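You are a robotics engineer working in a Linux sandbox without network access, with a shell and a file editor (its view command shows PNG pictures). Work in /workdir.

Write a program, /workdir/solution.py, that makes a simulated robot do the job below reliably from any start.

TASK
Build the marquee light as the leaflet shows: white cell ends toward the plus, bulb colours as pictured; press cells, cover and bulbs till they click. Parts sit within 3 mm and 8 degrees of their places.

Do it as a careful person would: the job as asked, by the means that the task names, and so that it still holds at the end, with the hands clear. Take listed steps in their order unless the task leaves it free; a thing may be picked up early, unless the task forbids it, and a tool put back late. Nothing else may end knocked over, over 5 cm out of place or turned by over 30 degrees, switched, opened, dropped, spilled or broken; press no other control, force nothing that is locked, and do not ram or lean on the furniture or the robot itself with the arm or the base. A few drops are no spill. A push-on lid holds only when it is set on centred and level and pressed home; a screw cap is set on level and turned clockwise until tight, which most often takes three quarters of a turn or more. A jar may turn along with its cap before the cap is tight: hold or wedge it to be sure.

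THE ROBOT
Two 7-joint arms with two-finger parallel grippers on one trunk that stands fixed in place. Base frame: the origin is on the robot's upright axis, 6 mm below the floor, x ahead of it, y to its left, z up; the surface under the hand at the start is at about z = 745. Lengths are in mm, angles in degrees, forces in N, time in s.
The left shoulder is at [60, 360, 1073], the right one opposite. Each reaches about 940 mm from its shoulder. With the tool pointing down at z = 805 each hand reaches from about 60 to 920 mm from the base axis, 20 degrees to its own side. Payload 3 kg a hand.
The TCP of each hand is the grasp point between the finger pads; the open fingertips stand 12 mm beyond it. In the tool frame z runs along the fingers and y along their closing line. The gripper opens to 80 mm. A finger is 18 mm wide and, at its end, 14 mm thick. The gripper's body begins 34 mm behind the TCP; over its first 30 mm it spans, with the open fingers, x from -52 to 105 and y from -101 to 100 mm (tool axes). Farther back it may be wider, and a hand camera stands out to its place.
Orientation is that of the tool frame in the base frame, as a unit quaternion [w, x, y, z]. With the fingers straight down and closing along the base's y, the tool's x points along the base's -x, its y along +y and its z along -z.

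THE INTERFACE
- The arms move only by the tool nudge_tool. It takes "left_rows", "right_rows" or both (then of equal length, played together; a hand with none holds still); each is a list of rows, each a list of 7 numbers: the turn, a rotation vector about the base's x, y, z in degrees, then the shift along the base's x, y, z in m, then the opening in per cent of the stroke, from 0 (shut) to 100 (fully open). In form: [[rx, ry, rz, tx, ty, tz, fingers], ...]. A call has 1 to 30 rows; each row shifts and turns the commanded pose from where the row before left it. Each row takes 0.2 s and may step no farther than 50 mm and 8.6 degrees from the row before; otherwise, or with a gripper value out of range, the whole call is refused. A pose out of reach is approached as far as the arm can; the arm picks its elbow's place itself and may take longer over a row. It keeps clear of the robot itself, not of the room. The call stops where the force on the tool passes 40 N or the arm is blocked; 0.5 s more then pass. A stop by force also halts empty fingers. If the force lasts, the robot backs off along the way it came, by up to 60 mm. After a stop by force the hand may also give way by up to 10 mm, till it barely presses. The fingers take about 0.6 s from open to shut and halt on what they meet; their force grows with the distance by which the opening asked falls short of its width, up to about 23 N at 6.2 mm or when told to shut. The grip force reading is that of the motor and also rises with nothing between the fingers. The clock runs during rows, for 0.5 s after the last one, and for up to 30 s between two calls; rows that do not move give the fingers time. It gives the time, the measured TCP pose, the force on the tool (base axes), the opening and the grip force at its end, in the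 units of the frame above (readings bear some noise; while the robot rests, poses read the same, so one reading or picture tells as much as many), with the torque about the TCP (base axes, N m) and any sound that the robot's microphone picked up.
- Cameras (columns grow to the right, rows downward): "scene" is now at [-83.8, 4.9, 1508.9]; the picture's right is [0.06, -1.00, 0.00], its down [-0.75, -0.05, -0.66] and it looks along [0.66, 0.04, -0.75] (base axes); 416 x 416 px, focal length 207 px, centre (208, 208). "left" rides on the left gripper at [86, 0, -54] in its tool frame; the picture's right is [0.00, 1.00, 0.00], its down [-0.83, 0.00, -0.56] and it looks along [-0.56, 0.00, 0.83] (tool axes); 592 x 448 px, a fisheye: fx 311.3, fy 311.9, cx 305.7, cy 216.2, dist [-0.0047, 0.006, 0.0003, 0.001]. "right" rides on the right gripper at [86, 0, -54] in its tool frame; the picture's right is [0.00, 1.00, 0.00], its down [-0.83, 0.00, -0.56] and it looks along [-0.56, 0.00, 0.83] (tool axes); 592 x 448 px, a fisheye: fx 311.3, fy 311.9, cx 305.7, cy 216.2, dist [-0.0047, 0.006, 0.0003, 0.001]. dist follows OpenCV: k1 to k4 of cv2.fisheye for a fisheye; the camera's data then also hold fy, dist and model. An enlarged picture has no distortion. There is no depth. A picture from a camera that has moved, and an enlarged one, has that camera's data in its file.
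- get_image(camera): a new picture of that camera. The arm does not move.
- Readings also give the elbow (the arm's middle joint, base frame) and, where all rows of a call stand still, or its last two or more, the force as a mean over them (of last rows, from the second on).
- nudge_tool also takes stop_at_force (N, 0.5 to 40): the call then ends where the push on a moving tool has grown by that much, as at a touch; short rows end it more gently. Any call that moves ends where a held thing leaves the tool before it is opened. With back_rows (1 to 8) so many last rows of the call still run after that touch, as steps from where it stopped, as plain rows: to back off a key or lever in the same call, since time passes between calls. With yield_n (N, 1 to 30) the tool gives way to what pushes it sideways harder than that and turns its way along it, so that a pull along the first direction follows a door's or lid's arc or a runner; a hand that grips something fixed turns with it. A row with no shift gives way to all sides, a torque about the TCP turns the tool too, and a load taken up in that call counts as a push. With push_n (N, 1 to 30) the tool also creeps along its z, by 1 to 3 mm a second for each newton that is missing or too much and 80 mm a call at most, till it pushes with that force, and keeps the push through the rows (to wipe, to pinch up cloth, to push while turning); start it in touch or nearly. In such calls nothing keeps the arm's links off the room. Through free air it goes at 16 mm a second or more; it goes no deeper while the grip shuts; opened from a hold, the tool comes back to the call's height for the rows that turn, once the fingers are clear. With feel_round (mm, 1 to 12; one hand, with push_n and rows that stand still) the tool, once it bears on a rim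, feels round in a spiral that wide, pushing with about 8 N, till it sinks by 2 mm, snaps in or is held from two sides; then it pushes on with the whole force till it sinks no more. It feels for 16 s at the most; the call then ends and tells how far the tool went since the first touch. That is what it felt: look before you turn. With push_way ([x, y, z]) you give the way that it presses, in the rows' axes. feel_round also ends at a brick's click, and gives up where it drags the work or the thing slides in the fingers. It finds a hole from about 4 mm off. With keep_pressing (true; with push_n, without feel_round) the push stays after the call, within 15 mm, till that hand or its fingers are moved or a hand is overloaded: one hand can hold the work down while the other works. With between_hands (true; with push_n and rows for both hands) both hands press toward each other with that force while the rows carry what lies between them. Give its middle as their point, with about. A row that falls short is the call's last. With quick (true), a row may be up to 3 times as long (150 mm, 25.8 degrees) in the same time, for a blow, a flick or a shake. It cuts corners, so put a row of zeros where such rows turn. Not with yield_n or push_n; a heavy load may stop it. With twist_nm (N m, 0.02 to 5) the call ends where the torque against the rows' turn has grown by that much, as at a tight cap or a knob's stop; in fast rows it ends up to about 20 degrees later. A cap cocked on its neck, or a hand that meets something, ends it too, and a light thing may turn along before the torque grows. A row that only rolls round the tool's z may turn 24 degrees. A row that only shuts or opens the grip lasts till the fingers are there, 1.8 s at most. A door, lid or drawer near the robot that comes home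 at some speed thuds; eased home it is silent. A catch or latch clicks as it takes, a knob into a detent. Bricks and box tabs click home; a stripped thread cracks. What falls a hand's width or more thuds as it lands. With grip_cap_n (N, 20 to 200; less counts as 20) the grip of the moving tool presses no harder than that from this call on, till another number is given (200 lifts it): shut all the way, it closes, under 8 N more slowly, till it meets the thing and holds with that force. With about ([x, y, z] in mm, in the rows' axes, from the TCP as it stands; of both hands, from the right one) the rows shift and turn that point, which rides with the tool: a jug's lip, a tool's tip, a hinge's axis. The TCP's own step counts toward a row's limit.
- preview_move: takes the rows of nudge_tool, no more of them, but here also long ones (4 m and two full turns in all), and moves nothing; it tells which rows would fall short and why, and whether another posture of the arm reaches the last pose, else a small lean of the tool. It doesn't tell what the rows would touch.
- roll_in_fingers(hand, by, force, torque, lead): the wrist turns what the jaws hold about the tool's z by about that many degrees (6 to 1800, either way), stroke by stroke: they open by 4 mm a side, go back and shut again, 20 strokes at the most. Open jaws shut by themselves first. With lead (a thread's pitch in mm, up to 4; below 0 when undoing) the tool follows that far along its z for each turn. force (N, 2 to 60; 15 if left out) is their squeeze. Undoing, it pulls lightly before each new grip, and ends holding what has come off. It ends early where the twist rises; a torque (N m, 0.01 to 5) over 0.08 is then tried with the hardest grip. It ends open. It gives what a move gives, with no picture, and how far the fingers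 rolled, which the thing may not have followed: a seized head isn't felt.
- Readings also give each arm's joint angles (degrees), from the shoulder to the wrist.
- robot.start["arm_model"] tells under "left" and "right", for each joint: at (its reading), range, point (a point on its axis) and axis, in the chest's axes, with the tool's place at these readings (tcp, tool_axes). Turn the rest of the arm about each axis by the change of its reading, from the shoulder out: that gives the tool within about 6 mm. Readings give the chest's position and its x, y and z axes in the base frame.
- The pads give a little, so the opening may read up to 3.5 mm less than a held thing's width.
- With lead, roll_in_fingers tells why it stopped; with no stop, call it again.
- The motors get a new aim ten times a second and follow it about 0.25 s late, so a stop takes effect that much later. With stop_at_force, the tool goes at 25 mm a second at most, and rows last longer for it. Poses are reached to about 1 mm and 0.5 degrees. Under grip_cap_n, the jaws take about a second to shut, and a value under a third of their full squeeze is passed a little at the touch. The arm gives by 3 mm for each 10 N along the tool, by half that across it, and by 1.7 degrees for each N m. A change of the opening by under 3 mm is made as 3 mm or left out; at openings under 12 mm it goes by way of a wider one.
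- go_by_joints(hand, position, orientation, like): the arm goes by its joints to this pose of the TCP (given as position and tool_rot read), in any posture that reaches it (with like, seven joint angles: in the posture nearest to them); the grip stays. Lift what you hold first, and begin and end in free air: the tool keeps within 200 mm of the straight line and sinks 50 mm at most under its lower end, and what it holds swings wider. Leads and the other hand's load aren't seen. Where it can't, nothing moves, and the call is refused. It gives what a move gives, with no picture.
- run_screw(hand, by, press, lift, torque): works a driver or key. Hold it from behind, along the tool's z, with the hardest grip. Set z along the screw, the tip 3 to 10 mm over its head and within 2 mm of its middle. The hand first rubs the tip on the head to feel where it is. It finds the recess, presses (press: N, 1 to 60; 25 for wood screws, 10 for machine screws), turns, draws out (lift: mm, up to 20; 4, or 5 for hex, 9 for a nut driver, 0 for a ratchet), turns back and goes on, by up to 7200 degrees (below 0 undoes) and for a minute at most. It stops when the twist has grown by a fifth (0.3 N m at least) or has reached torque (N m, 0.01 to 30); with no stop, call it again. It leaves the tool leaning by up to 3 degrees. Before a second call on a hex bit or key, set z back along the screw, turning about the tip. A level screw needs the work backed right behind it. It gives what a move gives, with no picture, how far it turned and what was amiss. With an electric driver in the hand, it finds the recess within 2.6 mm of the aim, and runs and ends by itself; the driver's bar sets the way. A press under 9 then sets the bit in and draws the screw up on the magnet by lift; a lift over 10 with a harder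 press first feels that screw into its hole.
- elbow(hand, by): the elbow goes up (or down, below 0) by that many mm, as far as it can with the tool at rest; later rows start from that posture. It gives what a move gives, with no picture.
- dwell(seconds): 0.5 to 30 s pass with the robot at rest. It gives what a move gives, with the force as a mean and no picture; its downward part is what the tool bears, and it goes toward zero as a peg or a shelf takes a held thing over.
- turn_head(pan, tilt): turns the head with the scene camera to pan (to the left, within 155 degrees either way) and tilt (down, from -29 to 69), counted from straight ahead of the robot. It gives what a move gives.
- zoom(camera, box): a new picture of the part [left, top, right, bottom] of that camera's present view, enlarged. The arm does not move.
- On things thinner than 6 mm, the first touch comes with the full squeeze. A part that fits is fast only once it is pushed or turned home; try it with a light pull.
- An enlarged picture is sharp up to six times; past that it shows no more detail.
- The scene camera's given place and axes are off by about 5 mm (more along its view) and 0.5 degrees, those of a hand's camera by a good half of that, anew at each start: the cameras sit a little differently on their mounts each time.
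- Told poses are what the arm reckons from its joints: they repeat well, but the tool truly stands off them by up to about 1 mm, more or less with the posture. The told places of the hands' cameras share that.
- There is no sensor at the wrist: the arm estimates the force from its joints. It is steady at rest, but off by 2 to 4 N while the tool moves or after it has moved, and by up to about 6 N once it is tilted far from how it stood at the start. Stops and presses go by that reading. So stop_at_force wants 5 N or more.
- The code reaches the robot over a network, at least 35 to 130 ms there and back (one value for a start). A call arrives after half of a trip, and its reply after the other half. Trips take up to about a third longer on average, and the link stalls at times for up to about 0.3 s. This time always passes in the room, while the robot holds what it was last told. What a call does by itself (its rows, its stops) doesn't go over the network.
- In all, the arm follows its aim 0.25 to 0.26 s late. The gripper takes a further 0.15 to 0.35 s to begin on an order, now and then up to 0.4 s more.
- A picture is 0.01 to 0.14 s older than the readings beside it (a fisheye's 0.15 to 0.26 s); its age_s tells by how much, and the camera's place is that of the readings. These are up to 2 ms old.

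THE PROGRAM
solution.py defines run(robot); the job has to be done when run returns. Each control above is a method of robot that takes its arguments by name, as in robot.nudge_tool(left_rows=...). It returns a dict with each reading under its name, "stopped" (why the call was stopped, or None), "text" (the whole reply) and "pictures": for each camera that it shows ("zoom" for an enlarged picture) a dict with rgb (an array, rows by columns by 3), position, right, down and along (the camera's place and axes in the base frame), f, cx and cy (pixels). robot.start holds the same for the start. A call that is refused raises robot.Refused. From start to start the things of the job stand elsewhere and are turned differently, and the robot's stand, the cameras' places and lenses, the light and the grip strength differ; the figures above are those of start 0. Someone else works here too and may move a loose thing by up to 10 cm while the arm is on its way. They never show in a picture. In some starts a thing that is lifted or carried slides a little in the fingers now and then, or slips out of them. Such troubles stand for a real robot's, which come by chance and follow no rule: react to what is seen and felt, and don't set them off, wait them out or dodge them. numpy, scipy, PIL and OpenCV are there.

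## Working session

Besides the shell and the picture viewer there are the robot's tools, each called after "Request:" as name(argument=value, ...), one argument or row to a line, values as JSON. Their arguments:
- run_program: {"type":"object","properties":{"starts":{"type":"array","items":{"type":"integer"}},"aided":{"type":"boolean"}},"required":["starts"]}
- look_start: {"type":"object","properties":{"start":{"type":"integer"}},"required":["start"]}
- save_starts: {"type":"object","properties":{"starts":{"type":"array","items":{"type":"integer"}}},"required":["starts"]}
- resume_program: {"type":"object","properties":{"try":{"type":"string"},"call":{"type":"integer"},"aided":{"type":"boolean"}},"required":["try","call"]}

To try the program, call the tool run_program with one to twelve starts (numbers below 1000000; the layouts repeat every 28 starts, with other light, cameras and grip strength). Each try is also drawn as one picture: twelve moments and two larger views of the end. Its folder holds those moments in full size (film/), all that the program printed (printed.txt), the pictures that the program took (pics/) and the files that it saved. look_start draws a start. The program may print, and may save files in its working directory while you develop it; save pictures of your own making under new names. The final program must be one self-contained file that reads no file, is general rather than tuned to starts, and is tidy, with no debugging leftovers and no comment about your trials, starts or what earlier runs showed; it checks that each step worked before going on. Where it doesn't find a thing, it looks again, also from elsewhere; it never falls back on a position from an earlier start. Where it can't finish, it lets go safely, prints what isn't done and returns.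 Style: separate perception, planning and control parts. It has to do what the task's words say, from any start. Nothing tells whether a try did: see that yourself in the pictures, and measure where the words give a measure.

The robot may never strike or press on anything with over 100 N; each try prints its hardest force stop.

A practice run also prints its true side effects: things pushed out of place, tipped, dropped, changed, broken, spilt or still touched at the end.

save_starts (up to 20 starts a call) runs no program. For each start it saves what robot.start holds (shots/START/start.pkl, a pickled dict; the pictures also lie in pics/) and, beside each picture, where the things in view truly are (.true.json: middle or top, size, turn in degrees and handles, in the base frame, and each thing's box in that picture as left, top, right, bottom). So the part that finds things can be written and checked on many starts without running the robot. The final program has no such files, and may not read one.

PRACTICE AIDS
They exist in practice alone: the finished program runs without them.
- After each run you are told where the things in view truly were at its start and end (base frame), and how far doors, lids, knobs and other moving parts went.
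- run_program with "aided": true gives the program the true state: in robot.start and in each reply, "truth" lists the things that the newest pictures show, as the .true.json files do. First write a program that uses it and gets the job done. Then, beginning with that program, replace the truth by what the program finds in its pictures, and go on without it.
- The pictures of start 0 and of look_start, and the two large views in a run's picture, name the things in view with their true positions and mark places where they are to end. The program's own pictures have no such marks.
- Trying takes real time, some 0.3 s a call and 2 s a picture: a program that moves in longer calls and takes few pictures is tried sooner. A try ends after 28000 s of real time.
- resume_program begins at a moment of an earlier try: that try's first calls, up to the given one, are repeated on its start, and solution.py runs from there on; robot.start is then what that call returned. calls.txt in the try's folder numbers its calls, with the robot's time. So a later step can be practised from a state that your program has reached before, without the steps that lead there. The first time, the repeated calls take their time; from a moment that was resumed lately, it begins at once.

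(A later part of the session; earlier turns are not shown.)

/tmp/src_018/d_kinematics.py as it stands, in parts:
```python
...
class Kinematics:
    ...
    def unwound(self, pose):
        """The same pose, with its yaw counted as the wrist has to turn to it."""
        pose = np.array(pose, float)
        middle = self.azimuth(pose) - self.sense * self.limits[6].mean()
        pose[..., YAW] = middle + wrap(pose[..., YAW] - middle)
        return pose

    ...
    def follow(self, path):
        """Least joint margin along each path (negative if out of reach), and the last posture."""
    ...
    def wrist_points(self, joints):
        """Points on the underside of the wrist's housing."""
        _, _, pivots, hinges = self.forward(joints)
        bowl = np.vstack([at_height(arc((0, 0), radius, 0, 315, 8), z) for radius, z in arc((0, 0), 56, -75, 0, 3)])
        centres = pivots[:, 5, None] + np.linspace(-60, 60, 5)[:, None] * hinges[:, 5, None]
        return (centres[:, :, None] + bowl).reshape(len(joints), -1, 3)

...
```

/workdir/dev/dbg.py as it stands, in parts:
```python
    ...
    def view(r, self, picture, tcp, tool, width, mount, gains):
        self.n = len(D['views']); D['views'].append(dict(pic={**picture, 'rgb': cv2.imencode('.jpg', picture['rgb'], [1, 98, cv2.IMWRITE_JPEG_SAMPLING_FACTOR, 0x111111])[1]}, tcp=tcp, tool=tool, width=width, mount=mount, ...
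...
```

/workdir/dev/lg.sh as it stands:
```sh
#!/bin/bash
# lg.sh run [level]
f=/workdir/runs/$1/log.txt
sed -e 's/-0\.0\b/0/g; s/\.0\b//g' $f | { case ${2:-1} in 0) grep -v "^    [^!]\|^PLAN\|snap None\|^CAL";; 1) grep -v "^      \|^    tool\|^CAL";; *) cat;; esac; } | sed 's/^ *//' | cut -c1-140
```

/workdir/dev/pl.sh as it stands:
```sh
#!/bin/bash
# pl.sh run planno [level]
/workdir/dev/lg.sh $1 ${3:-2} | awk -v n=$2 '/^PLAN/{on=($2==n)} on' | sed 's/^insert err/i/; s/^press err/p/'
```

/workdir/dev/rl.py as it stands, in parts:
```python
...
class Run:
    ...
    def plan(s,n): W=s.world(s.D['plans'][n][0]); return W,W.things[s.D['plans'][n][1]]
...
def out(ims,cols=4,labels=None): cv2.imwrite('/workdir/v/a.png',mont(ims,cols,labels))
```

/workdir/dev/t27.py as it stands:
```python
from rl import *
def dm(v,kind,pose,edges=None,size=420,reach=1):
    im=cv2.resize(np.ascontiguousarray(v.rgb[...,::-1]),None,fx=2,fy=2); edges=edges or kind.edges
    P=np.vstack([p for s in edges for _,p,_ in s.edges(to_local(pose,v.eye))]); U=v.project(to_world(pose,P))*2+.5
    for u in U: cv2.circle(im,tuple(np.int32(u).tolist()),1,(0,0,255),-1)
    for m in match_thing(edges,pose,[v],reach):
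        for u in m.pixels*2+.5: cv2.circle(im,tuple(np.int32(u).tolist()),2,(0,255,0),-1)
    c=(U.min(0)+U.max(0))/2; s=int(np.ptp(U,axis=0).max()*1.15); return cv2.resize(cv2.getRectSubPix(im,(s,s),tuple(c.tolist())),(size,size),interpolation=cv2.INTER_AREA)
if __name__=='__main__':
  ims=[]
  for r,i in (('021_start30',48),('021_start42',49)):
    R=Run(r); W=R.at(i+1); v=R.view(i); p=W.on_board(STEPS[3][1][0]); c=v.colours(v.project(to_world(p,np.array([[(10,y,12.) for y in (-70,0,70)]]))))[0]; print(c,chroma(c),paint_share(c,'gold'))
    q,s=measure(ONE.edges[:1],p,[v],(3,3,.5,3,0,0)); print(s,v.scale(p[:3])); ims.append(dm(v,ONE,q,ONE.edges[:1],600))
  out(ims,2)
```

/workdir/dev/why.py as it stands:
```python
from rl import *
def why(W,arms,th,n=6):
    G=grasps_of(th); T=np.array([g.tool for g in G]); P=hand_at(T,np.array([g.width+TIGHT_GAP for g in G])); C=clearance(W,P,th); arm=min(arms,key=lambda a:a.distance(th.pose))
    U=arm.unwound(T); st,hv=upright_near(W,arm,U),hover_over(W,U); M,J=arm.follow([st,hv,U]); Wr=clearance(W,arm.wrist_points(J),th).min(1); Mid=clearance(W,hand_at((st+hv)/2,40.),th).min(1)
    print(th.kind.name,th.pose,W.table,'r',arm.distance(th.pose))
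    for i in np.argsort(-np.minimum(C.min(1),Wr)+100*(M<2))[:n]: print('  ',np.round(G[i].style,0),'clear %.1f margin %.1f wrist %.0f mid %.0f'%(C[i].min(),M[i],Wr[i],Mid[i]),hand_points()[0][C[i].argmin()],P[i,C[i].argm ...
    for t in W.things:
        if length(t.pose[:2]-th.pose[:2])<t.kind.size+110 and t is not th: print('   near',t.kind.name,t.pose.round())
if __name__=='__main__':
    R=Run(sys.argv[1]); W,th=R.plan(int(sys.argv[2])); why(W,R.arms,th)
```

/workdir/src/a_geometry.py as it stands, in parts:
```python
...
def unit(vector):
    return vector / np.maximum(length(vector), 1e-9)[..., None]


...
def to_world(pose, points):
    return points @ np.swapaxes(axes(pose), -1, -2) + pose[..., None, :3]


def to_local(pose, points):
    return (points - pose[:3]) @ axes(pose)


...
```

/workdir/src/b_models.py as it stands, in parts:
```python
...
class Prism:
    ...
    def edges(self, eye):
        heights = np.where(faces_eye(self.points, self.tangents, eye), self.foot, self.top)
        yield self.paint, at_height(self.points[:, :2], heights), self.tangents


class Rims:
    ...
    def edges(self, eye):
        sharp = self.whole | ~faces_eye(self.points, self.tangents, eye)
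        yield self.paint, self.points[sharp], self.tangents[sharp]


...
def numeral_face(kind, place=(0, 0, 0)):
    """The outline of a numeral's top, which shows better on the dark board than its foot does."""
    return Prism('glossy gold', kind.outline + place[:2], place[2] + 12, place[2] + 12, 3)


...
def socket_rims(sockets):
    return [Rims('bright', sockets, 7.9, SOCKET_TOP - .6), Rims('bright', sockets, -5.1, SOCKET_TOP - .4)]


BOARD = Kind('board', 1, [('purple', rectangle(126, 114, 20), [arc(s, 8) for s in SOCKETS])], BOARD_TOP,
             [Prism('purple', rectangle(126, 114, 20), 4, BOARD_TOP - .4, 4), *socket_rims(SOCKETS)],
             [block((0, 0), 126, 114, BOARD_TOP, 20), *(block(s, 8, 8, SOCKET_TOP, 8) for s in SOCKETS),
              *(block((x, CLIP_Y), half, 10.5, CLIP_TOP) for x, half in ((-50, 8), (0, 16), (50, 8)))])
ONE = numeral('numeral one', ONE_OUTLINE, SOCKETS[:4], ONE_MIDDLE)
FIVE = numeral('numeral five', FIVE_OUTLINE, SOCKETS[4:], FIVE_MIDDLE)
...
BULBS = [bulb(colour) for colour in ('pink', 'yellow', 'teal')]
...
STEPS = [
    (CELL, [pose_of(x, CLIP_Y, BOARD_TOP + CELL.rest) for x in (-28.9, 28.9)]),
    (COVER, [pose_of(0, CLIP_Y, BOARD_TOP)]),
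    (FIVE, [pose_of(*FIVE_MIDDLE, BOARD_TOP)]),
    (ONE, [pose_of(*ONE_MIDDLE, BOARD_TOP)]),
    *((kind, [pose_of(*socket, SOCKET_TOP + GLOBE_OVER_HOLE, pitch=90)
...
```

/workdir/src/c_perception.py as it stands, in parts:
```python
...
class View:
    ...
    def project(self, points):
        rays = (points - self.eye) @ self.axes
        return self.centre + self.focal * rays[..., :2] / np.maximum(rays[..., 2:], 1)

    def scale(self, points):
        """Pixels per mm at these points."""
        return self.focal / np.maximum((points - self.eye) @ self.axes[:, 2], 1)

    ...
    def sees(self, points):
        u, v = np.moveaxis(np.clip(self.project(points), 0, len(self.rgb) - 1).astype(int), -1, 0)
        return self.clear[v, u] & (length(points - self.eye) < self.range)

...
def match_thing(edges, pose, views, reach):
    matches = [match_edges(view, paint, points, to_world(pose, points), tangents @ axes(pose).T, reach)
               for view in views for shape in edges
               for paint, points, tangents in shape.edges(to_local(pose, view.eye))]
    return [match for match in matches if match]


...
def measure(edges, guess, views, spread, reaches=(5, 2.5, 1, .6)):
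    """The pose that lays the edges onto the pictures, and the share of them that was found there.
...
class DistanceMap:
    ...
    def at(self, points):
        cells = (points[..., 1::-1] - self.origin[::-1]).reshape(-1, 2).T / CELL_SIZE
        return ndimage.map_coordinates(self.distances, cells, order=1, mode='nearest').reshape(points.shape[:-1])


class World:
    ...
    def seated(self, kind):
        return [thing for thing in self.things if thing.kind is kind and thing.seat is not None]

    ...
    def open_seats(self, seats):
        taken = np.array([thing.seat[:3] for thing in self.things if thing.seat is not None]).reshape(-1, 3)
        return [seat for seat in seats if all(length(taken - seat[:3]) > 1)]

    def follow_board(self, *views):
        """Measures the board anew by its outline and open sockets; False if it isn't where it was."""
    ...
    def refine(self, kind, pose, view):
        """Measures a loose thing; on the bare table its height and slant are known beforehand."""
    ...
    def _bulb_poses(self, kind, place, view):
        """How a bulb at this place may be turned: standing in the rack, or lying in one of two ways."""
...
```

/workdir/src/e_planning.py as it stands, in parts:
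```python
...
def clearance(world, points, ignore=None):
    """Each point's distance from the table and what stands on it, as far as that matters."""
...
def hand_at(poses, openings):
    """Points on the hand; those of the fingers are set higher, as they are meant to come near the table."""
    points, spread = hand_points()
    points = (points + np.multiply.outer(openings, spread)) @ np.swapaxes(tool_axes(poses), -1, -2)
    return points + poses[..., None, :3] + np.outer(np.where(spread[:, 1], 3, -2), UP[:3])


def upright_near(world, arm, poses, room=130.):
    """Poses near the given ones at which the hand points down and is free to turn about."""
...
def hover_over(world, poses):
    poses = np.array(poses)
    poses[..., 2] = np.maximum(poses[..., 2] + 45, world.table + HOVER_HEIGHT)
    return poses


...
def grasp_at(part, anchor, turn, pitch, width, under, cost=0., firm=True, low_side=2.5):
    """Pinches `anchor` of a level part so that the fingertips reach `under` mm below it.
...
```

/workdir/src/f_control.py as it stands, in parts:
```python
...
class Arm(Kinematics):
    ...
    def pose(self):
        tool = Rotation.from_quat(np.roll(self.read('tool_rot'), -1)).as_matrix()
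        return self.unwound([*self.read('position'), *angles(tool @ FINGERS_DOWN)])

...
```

View /workdir/v/a.png

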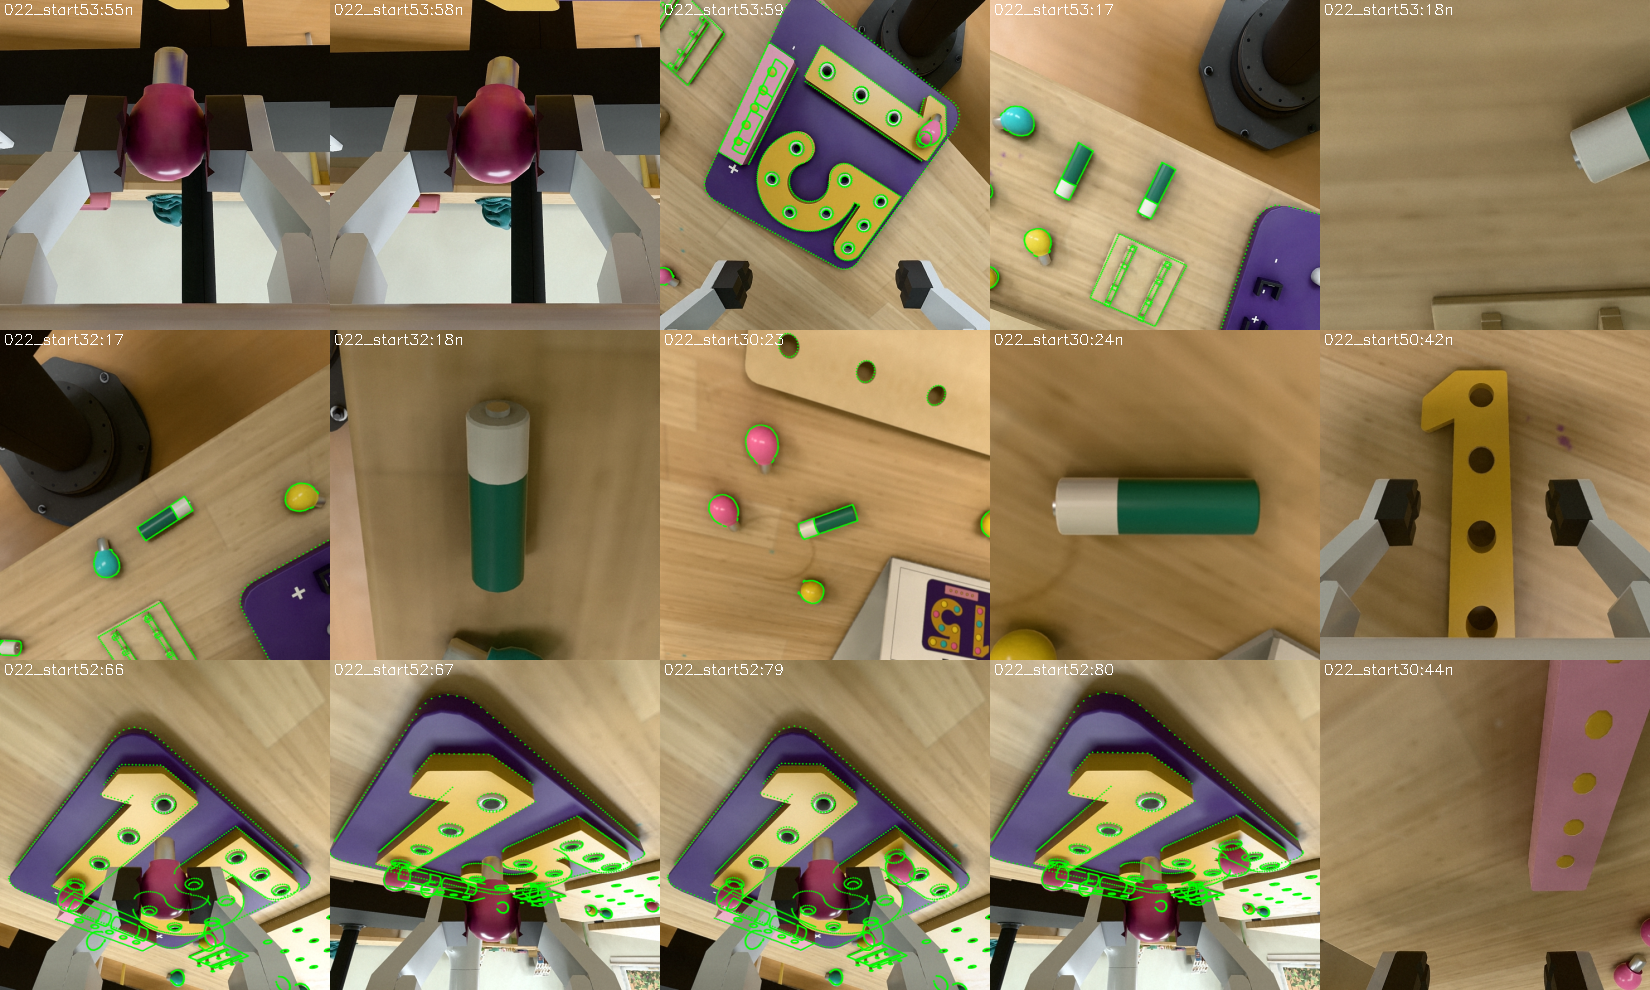

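View /workdir/runs/022_start30/top.jpg

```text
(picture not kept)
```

```bash
cd /workdir/dev && cat > t33.py <<'E'
from why import *
R=Run('022_start30'); W,th=R.plan(18); th.pose[3]=-3; th.pose[:2]=908,-99
for lean in (.4,.5):
    W.lean=lean*unit(W.lean); why(W,R.arms,th,4)
ims=[]
for i in (23,111,113,115,118):
    v=R.view(i); c=v.project(th.pose[:3]); 
    if not v.sees(th.pose[:3]): continue
    P=W._bulb_poses(th.kind,th.pose[:3],v); print(i,[(round(p[3]),'%.2f'%W.refine(th.kind,p,v)[1]) for p in P],W.refine(th.kind,th.pose,v))
    s=int(50*v.scale(th.pose[:3])); ims.append(cv2.resize(cv2.getRectSubPix(v.rgb[...,::-1].copy(),(s,s),tuple(c.tolist())),(250,250)))
out(ims,5)
E
python3 t33.py; ./pl.sh 022_start53 6 | tail -22 | cut -c1-60 | paste - - -
```

```text
yellow bulb [908.   -99.   754.66  -3.    16.     0.  ] 743.6270305278948 r 887.4311173899639
   [  0.   0.   0. 180.  50.   2.   1.] clear -8.0 margin 9.8 wrist 5 mid 53 [ -8.7 -37.  -28. ] [881. -47. 775.]
   [  0.   0.   0. 180.  45.   2.   1.] clear -8.0 margin 10.6 wrist 63 mid 51 [ -8.7 -37.  -28. ] [882. -47. 777.]
   [  0.   0.   0. 165.  50.  -0.   0.] clear -8.0 margin 7.5 wrist 56 mid 30 [ -8.7 -37.  -28. ] [891. -40. 775.]
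   [  0.   0.   0. 195.  50.   2.   0.] clear -8.0 margin 11.1 wrist 8 mid 55 [  0.  -88.4 -37. ] [859. -19. 782.]
yellow bulb [908.   -99.   754.66  -3.    16.     0.  ] 743.6270305278948 r 887.4311173899639
   [  0.   0.   0. 195.  50.  -0.   0.] clear -8.0 margin 13.5 wrist 8 mid 66 [ 20.  -74.8 -37. ] [870. -31. 797.]
   [  0.   0.   0. 180.  50.   2.   1.] clear -8.0 margin 9.8 wrist 5 mid 60 [ -2.9 -37.  -28. ] [885. -47. 779.]
   [  0.   0.   0. 180.  50.   2.   0.] clear -8.0 margin 9.8 wrist 5 mid 60 [ -2.9 -37.  -28. ] [885. -47. 779.]
   [  0.   0.   0. 180.  45.   2.   1.] clear -8.0 margin 10.6 wrist 63 mid 60 [ -2.9 -37.  -28. ] [887. -47. 781.]
23 [(130, '0.59'), (270, '0.60')] (array([ 905.88, -102.45,  754.66,    6.21,   16.  ,    0.  ]), np.float64(0.9552238805970151))
111 [(130, '0.51'), (270, '0.65')] (array([ 906.57, -102.59,  754.67,    7.75,   16.  ,    0.  ]), np.float64(0.8333333333333334))
113 [(140, '0.67'), (280, '0.69')] (array([ 905.9 , -102.21,  754.65,    7.34,   16.  ,    0.  ]), np.float64(0.9705882352941176))
115 [(35, '1.00'), (265, '0.67')] (array([ 906.04, -102.89,  754.66,    0.73,   16.  ,    0.  ]), np.float64(0.921875))
118 [(130, '0.55'), (270, '0.69')] (array([ 906.31, -102.5 ,  754.67,    8.75,   16.  ,    0.  ]), np.float64(0.9696969696969696))
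probe [489.8 0.9] False	i [-0.2 0.3 -0.1] z 10.4 F [-0.1 1 0.5] 20.6	i [0 0.4 0.3] z 7.8 F [-0.6 1 -0.1] 20.6
i [0.8 0.5 2.8] z 7.3 F [0 -0.3 5.4] 20.6	i [-0.5 0.9 0] z 15 F [0.2 0.9 -0.3] 20.6	probe [490 4.2] False
i [-0.3 -0.3 0] z 10.5 F [-0.1 1.5 1.3] 20.5	i [-0.3 -0.1 0] z 7.5 F [0 1.3 1.3] 20.5	i [0.6 -0.3 2.3] z 6.8 F [0.2 0.8 7] 20.5
i [2.5 0 4.2] z 5.7 F [3.5 -1.1 9.3] 20.5	probe [491.7 0.9] True	p [2.2 0.4 2.3] z 6 F [3.6 1.8 6.1] 20.5
p [2.4 0.6 3.5] z 6 F [3.3 1.6 6] 20.5	p [2.8 0.9 4.8] z 5.8 F [3.5 1.3 9.9] 20.5	p [3.7 0.8 5.8] z 5.1 F [4.6 2.5 10.9] 20.5
p [4.6 1.1 7.2] z 4.3 F [6.2 1.9 13.3] 20.5	p [6.1 1.4 8.3] z 3.1 F [9.2 1.3 14.1] 20.5	p [4.1 0 6.9] z -1 F [5.1 0.2 12.3] 20.6
p [4.7 -0.6 11] z -2.5 F [1.1 -4.7 23.7] 20.5	p [0.7 -0.8 1.8] z -2.2 F [1.3 -1.5 4.2] 20.4	board v59 [-0.3 -0.2 -0.1 0.1] 0.87 z745.4
check v59 pink bulb 0.71 [3.3 3 0 0.1 0 0] False		
```

View /workdir/v/a.png

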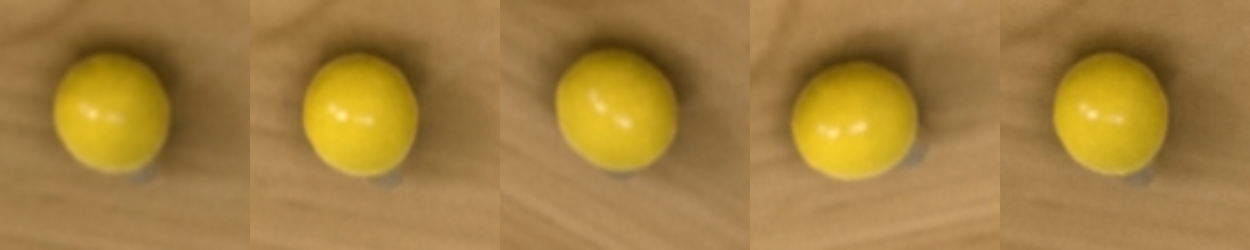

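```bash
cd /workdir/dev && cat > t34.py <<'E'
from why import *
R=Run('022_start30'); W,th=R.plan(18); th.pose[3]=5; th.pose[:2]=906,-102; W.lean=.5*unit(W.lean); arm=R.arms[1]; print(arm.limits.T)
for base,pitches in ((180,(22,36,43,50)),(0,(-12,-24,-29))):
  for pitch in pitches:
    G=[grasp_at(th.pose,(0,0,0),base+d-5,pitch,22,8.8) for d in range(15,100,10)]; T=np.array([g.tool for g in G]); C=clearance(W,hand_at(T,28.),th).min(1)
    U=arm.unwound(T); st,hv=upright_near(W,arm,U),hover_over(W,U); M,J=arm.follow([st,hv,U]); Wr=clearance(W,arm.wrist_points(J),th).min(1)
    print(pitch,' '.join('%d:%.0f/%.0f/%.0f'%x for x in zip(range(15,100,10),C,M,Wr)))
    if pitch in(36,50): print(J[3:7].round())
E
python3 t34.py
```

```text
[[-164.  -99. -164.    6. -164.  -33. -209.]
 [ 164.   99.  164.  174.  164.  179.  119.]]
22 15:-8/-1/162 25:-8/-1/217 35:-5/-1/160 45:-8/-1/161 55:-8/-1/165 65:-8/-1/192 75:-8/-1/121 85:-8/-1/-213 95:-8/-1/157
36 15:-8/12/138 25:-5/11/129 35:7/-1/123 45:5/-1/127 55:1/-1/140 65:1/-1/142 75:2/-1/-98 85:1/-1/30 95:1/-1/178
[[  11.   92.   16.   24.    9.   35. -225.]
 [  12.   99.   19.    9.    9.   48. -236.]
 [   8.   94.   25.   18.    7.   50.  113.]
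 [  20.  114.   24.    3.    6.   82.  109.]]
43 15:-8/14/92 25:0/11/80 35:9/-9/75 45:9/-25/82 55:9/-1/96 65:9/-1/129 75:9/-1/184 85:9/-1/46 95:9/-1/176
50 15:-7/13/43 25:5/7/9 35:9/-18/5 45:9/-36/45 55:9/-1/61 65:9/-1/68 75:9/-1/145 85:9/-1/-76 95:9/-1/63
[[   3.   89.   33.   40.   14.   17. -244.]
 [   4.   92.   34.   30.   17.   30. -254.]
 [   7.  102.   40.   10.   10.   47.  102.]
 [  -2.   89.   39.   31.   12.   46.   92.]]
-12 15:-8/-1/65 25:-8/-1/69 35:-8/-1/96 45:-3/-1/135 55:5/-1/166 65:3/-1/126 75:3/-1/105 85:5/-1/193 95:5/-1/-15
-24 15:-8/-1/161 25:-8/-1/160 35:-2/-1/182 45:9/-1/164 55:9/-1/-55 65:9/-1/-65 75:9/-1/132 85:9/-1/174 95:9/-1/151
-29 15:-8/-1/160 25:-8/-1/161 35:2/-1/169 45:9/-1/171 55:9/-1/218 65:9/-1/-75 75:9/-1/110 85:9/-1/-21 95:9/-1/146
```

```bash
cd /workdir/dev && grep "^PLAN" ../runs/022_start53/log.txt | sed -n '9,14p' | cut -c1-150; for r in ../runs/02[12]*; do awk -v r=${r##*/} '/^PLAN/{b=($5=="bulb"); n=0; s=""; p=$2} /^    held/&&s==""{s=$(NF-2); z=$5; w=$NF} /probe.*False/{n++} (/probe.*True/||/does not go/)&&b{print s, n, z, w, r, p}' $r/log.txt; done | sort | awk 'NR<14||$2>0{printf "%s | ", $0}'; echo; ./pl.sh 022_start52 9 1;  ./pl.sh 022_start52 10 1 | head -5; grep -h "^    board" ../runs/022*/log.txt | awk '{print $(NF-1)}' | sort | head -20 | tr '\n' ' '
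```

```text
PLAN 8 635.6 pink bulb [613.0 67.2 756.5 329.0 16.0 0.0] right c=1.2 r=698 [0.0 0.0 0.0 180.0 45.0 2.5 1.0] -> [484.1 -124.4 791.2 -146.5 -29.0 0.0] [
PLAN 9 692.5 pink bulb [788.4 -429.7 756.6 189.6 16.0 0.0] right c=7.0 r=732 [0.0 0.0 0.0 180.0 -12.0 2.5 0.0] -> [612.7 71.3 761.7 160.0 -12.0 0.0] t
PLAN 10 730.8 pink bulb [614.0 69.5 756.6 343.1 16.0 0.0] right c=2.1 r=699 [0.0 0.0 0.0 180.0 50.0 2.5 1.0] -> [575.8 -1.1 791.7 177.6 -24.0 0.0] [14
PLAN 11 786.8 pink bulb [709.9 -533.0 756.6 153.0 16.0 0.0] right c=2.9 r=673 [0.0 0.0 0.0 0.0 -24.0 2.5 1.0] -> [639.5 -98.2 789.0 -80.4 50.0 0.0] [8
PLAN 12 848.9 pink bulb [482.5 1.5 785.4 183.3 19.4 0.0] left c=1.9 r=556 [0.0 0.0 0.0 180.0 40.0 2.5 1.0] -> [490.3 3.7 791.2 -164.4 -30.6 -0.0] [-72
PLAN 13 919.6 yellow bulb [496.4 -390.3 756.7 17.3 16.0 0.0] right c=6.6 r=438 [0.0 0.0 0.0 0.0 0.0 2.5 0.0] -> [732.8 -123.7 761.7 100.0 -0.0 -0.0] t
0.60 20 1.8] 20.6 022_start53 6 | 0.64 0 -0.3] 20.8 022_start53 17 | 0.68 0 0.9] 20.8 022_start53 16 | 0.72 0 -0.2] 20.7 021_start41 15 | 0.73 0 -1.0] 20.6 022_start32 16 | 0.78 0 -0.1] 20.5 022_start42 14 | 0.78 0 -0.1] 20.7 022_start50 15 | 0.78 0 -0.2] 20.6 021_start55 15 | 0.78 7 0.6] 20.4 021_start43 13 | 0.79 0 0.1] 20.6 021_start43 11 | 0.81 0 0.2] 20.7 022_start50 19 | 0.82 0 0.1] 20.7 021_start41 14 | 0.83 0 -0.4] 20.5 022_start42 15 | 0.83 1 0.2] 20.6 022_start32 19 | 0.84 1 1.1] 20.5 022_start42 16 | 0.87 1 -0.1] 20.7 021_start40 15 | 0.92 7 0.7] 20.2 021_start41 10 | 0.95 2 0.3] 20.4 022_start28 15 | 0.95 6 0.2] 20.9 021_start41 17 | 0.97 1 0.5] 20.4 022_start50 12 | 0.97 1 0.5] 20.5 022_start42 20 | 0.97 6 0.6] 20.7 022_start50 14 | 0.98 4 0.8] 20.6 021_start55 16 | 1.00 1 0.5] 20.7 022_start52 23 | 1.00 18 0.8] 20.2 021_start40 24 | 1.00 3 2.1] 20.7 022_start52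 14 | 1.00 6 -0.9] 20.2 021_start41 19 | 
PLAN 9 634.4 pink bulb [493.7 276 749.9 37.2 16 0] left c=0 r=440 [0 0 0 180 50 2.5 1] -> [745.7 219.4 784.7 -133.6 -24 0] [-72 86]
hover v65 [-0.2 -0.3 0 0 0 0] 1.00
board v66 [0 0 0 0] 0.38 z738.5
board v68 [-0.4 0 -0.3 0] 0.92 z738.2
Trying again: the board is no longer where it was
board v69 [0.4 -0.2 0.1 0] 0.91 z738.3
PLAN 10 706.8 pink bulb [720.1 -308.5 749.7 293.5 16 0] right c=2.8 r=662 [0 0 0 180 40 2.5 1] -> [747.4 125.2 783.7 70.4 -34 0] [14 86]
hover v71 [-0.4 1.4 0 -0.2 0 0] 1.00
board v72 [0.4 0.4 1 0.1] 0.50 z739.4
held v74 [0 -0.1 0.1] [-0.1 0 0.1] 1.00 w 20.7
probe [747.7 125.8] True
0.38 0.40 0.48 0.48 0.49 0.50 0.56 0.56 0.57 0.58 0.58 0.58 0.59 0.60 0.60 0.60 0.60 0.61 0.61 0.61 
```

```bash
cd /workdir/dev && cat > t35.py <<'E'
from t27 import *
R=Run('022_start52'); W=R.at(66); V=[R.view(66),R.view(67)]; W.follow_board(*V); ims=[]
E=BOARD.edges[:1]+[numeral_face(t.kind,t.seat) for t in W.seated(ONE)+W.seated(FIVE)]+socket_rims([s[:2] for k,ss in STEPS if k in BULBS for s in W.open_seats(ss)])
for sz in (.3,.6,2):
    p,s=measure(E,W.board.pose,V,(2,2,sz,1,0,0),(2,1.5,1,.6)); print(p-W.board.pose,s)
for v in V:
    im=np.ascontiguousarray(v.rgb[...,::-1])
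    for e in E:
        for _,P,_ in e.edges(to_local(p,v.eye)):
            P=to_world(p,P)
            for u in v.project(P[v.sees(P)]): cv2.circle(im,tuple(np.int32(u+.5).tolist()),1,(0,0,255),-1)
    for m in match_thing(E,p,[v],.6):
        print(len(m.points),m.sought,end='; ')
        for u in m.pixels: cv2.circle(im,tuple(np.int32(u+.5).tolist()),1,(0,255,0),-1)
    ims.append(im[:450])
out(ims,2)
E
python3 t35.py
```

```text
[-0.35 -1.11  0.39 -0.04 -0.   -0.  ] 0.33765936427837184
[-0.16 -0.79  0.71  0.03 -0.   -0.  ] 0.3098970164864898
[-0.33 -0.9   0.25  0.03 -0.   -0.  ] 0.3081355237481159
65 112; 110 116; 70 135; 32 84; 72 82; 14 48; 55 75; 4 26; 11 22; 
```

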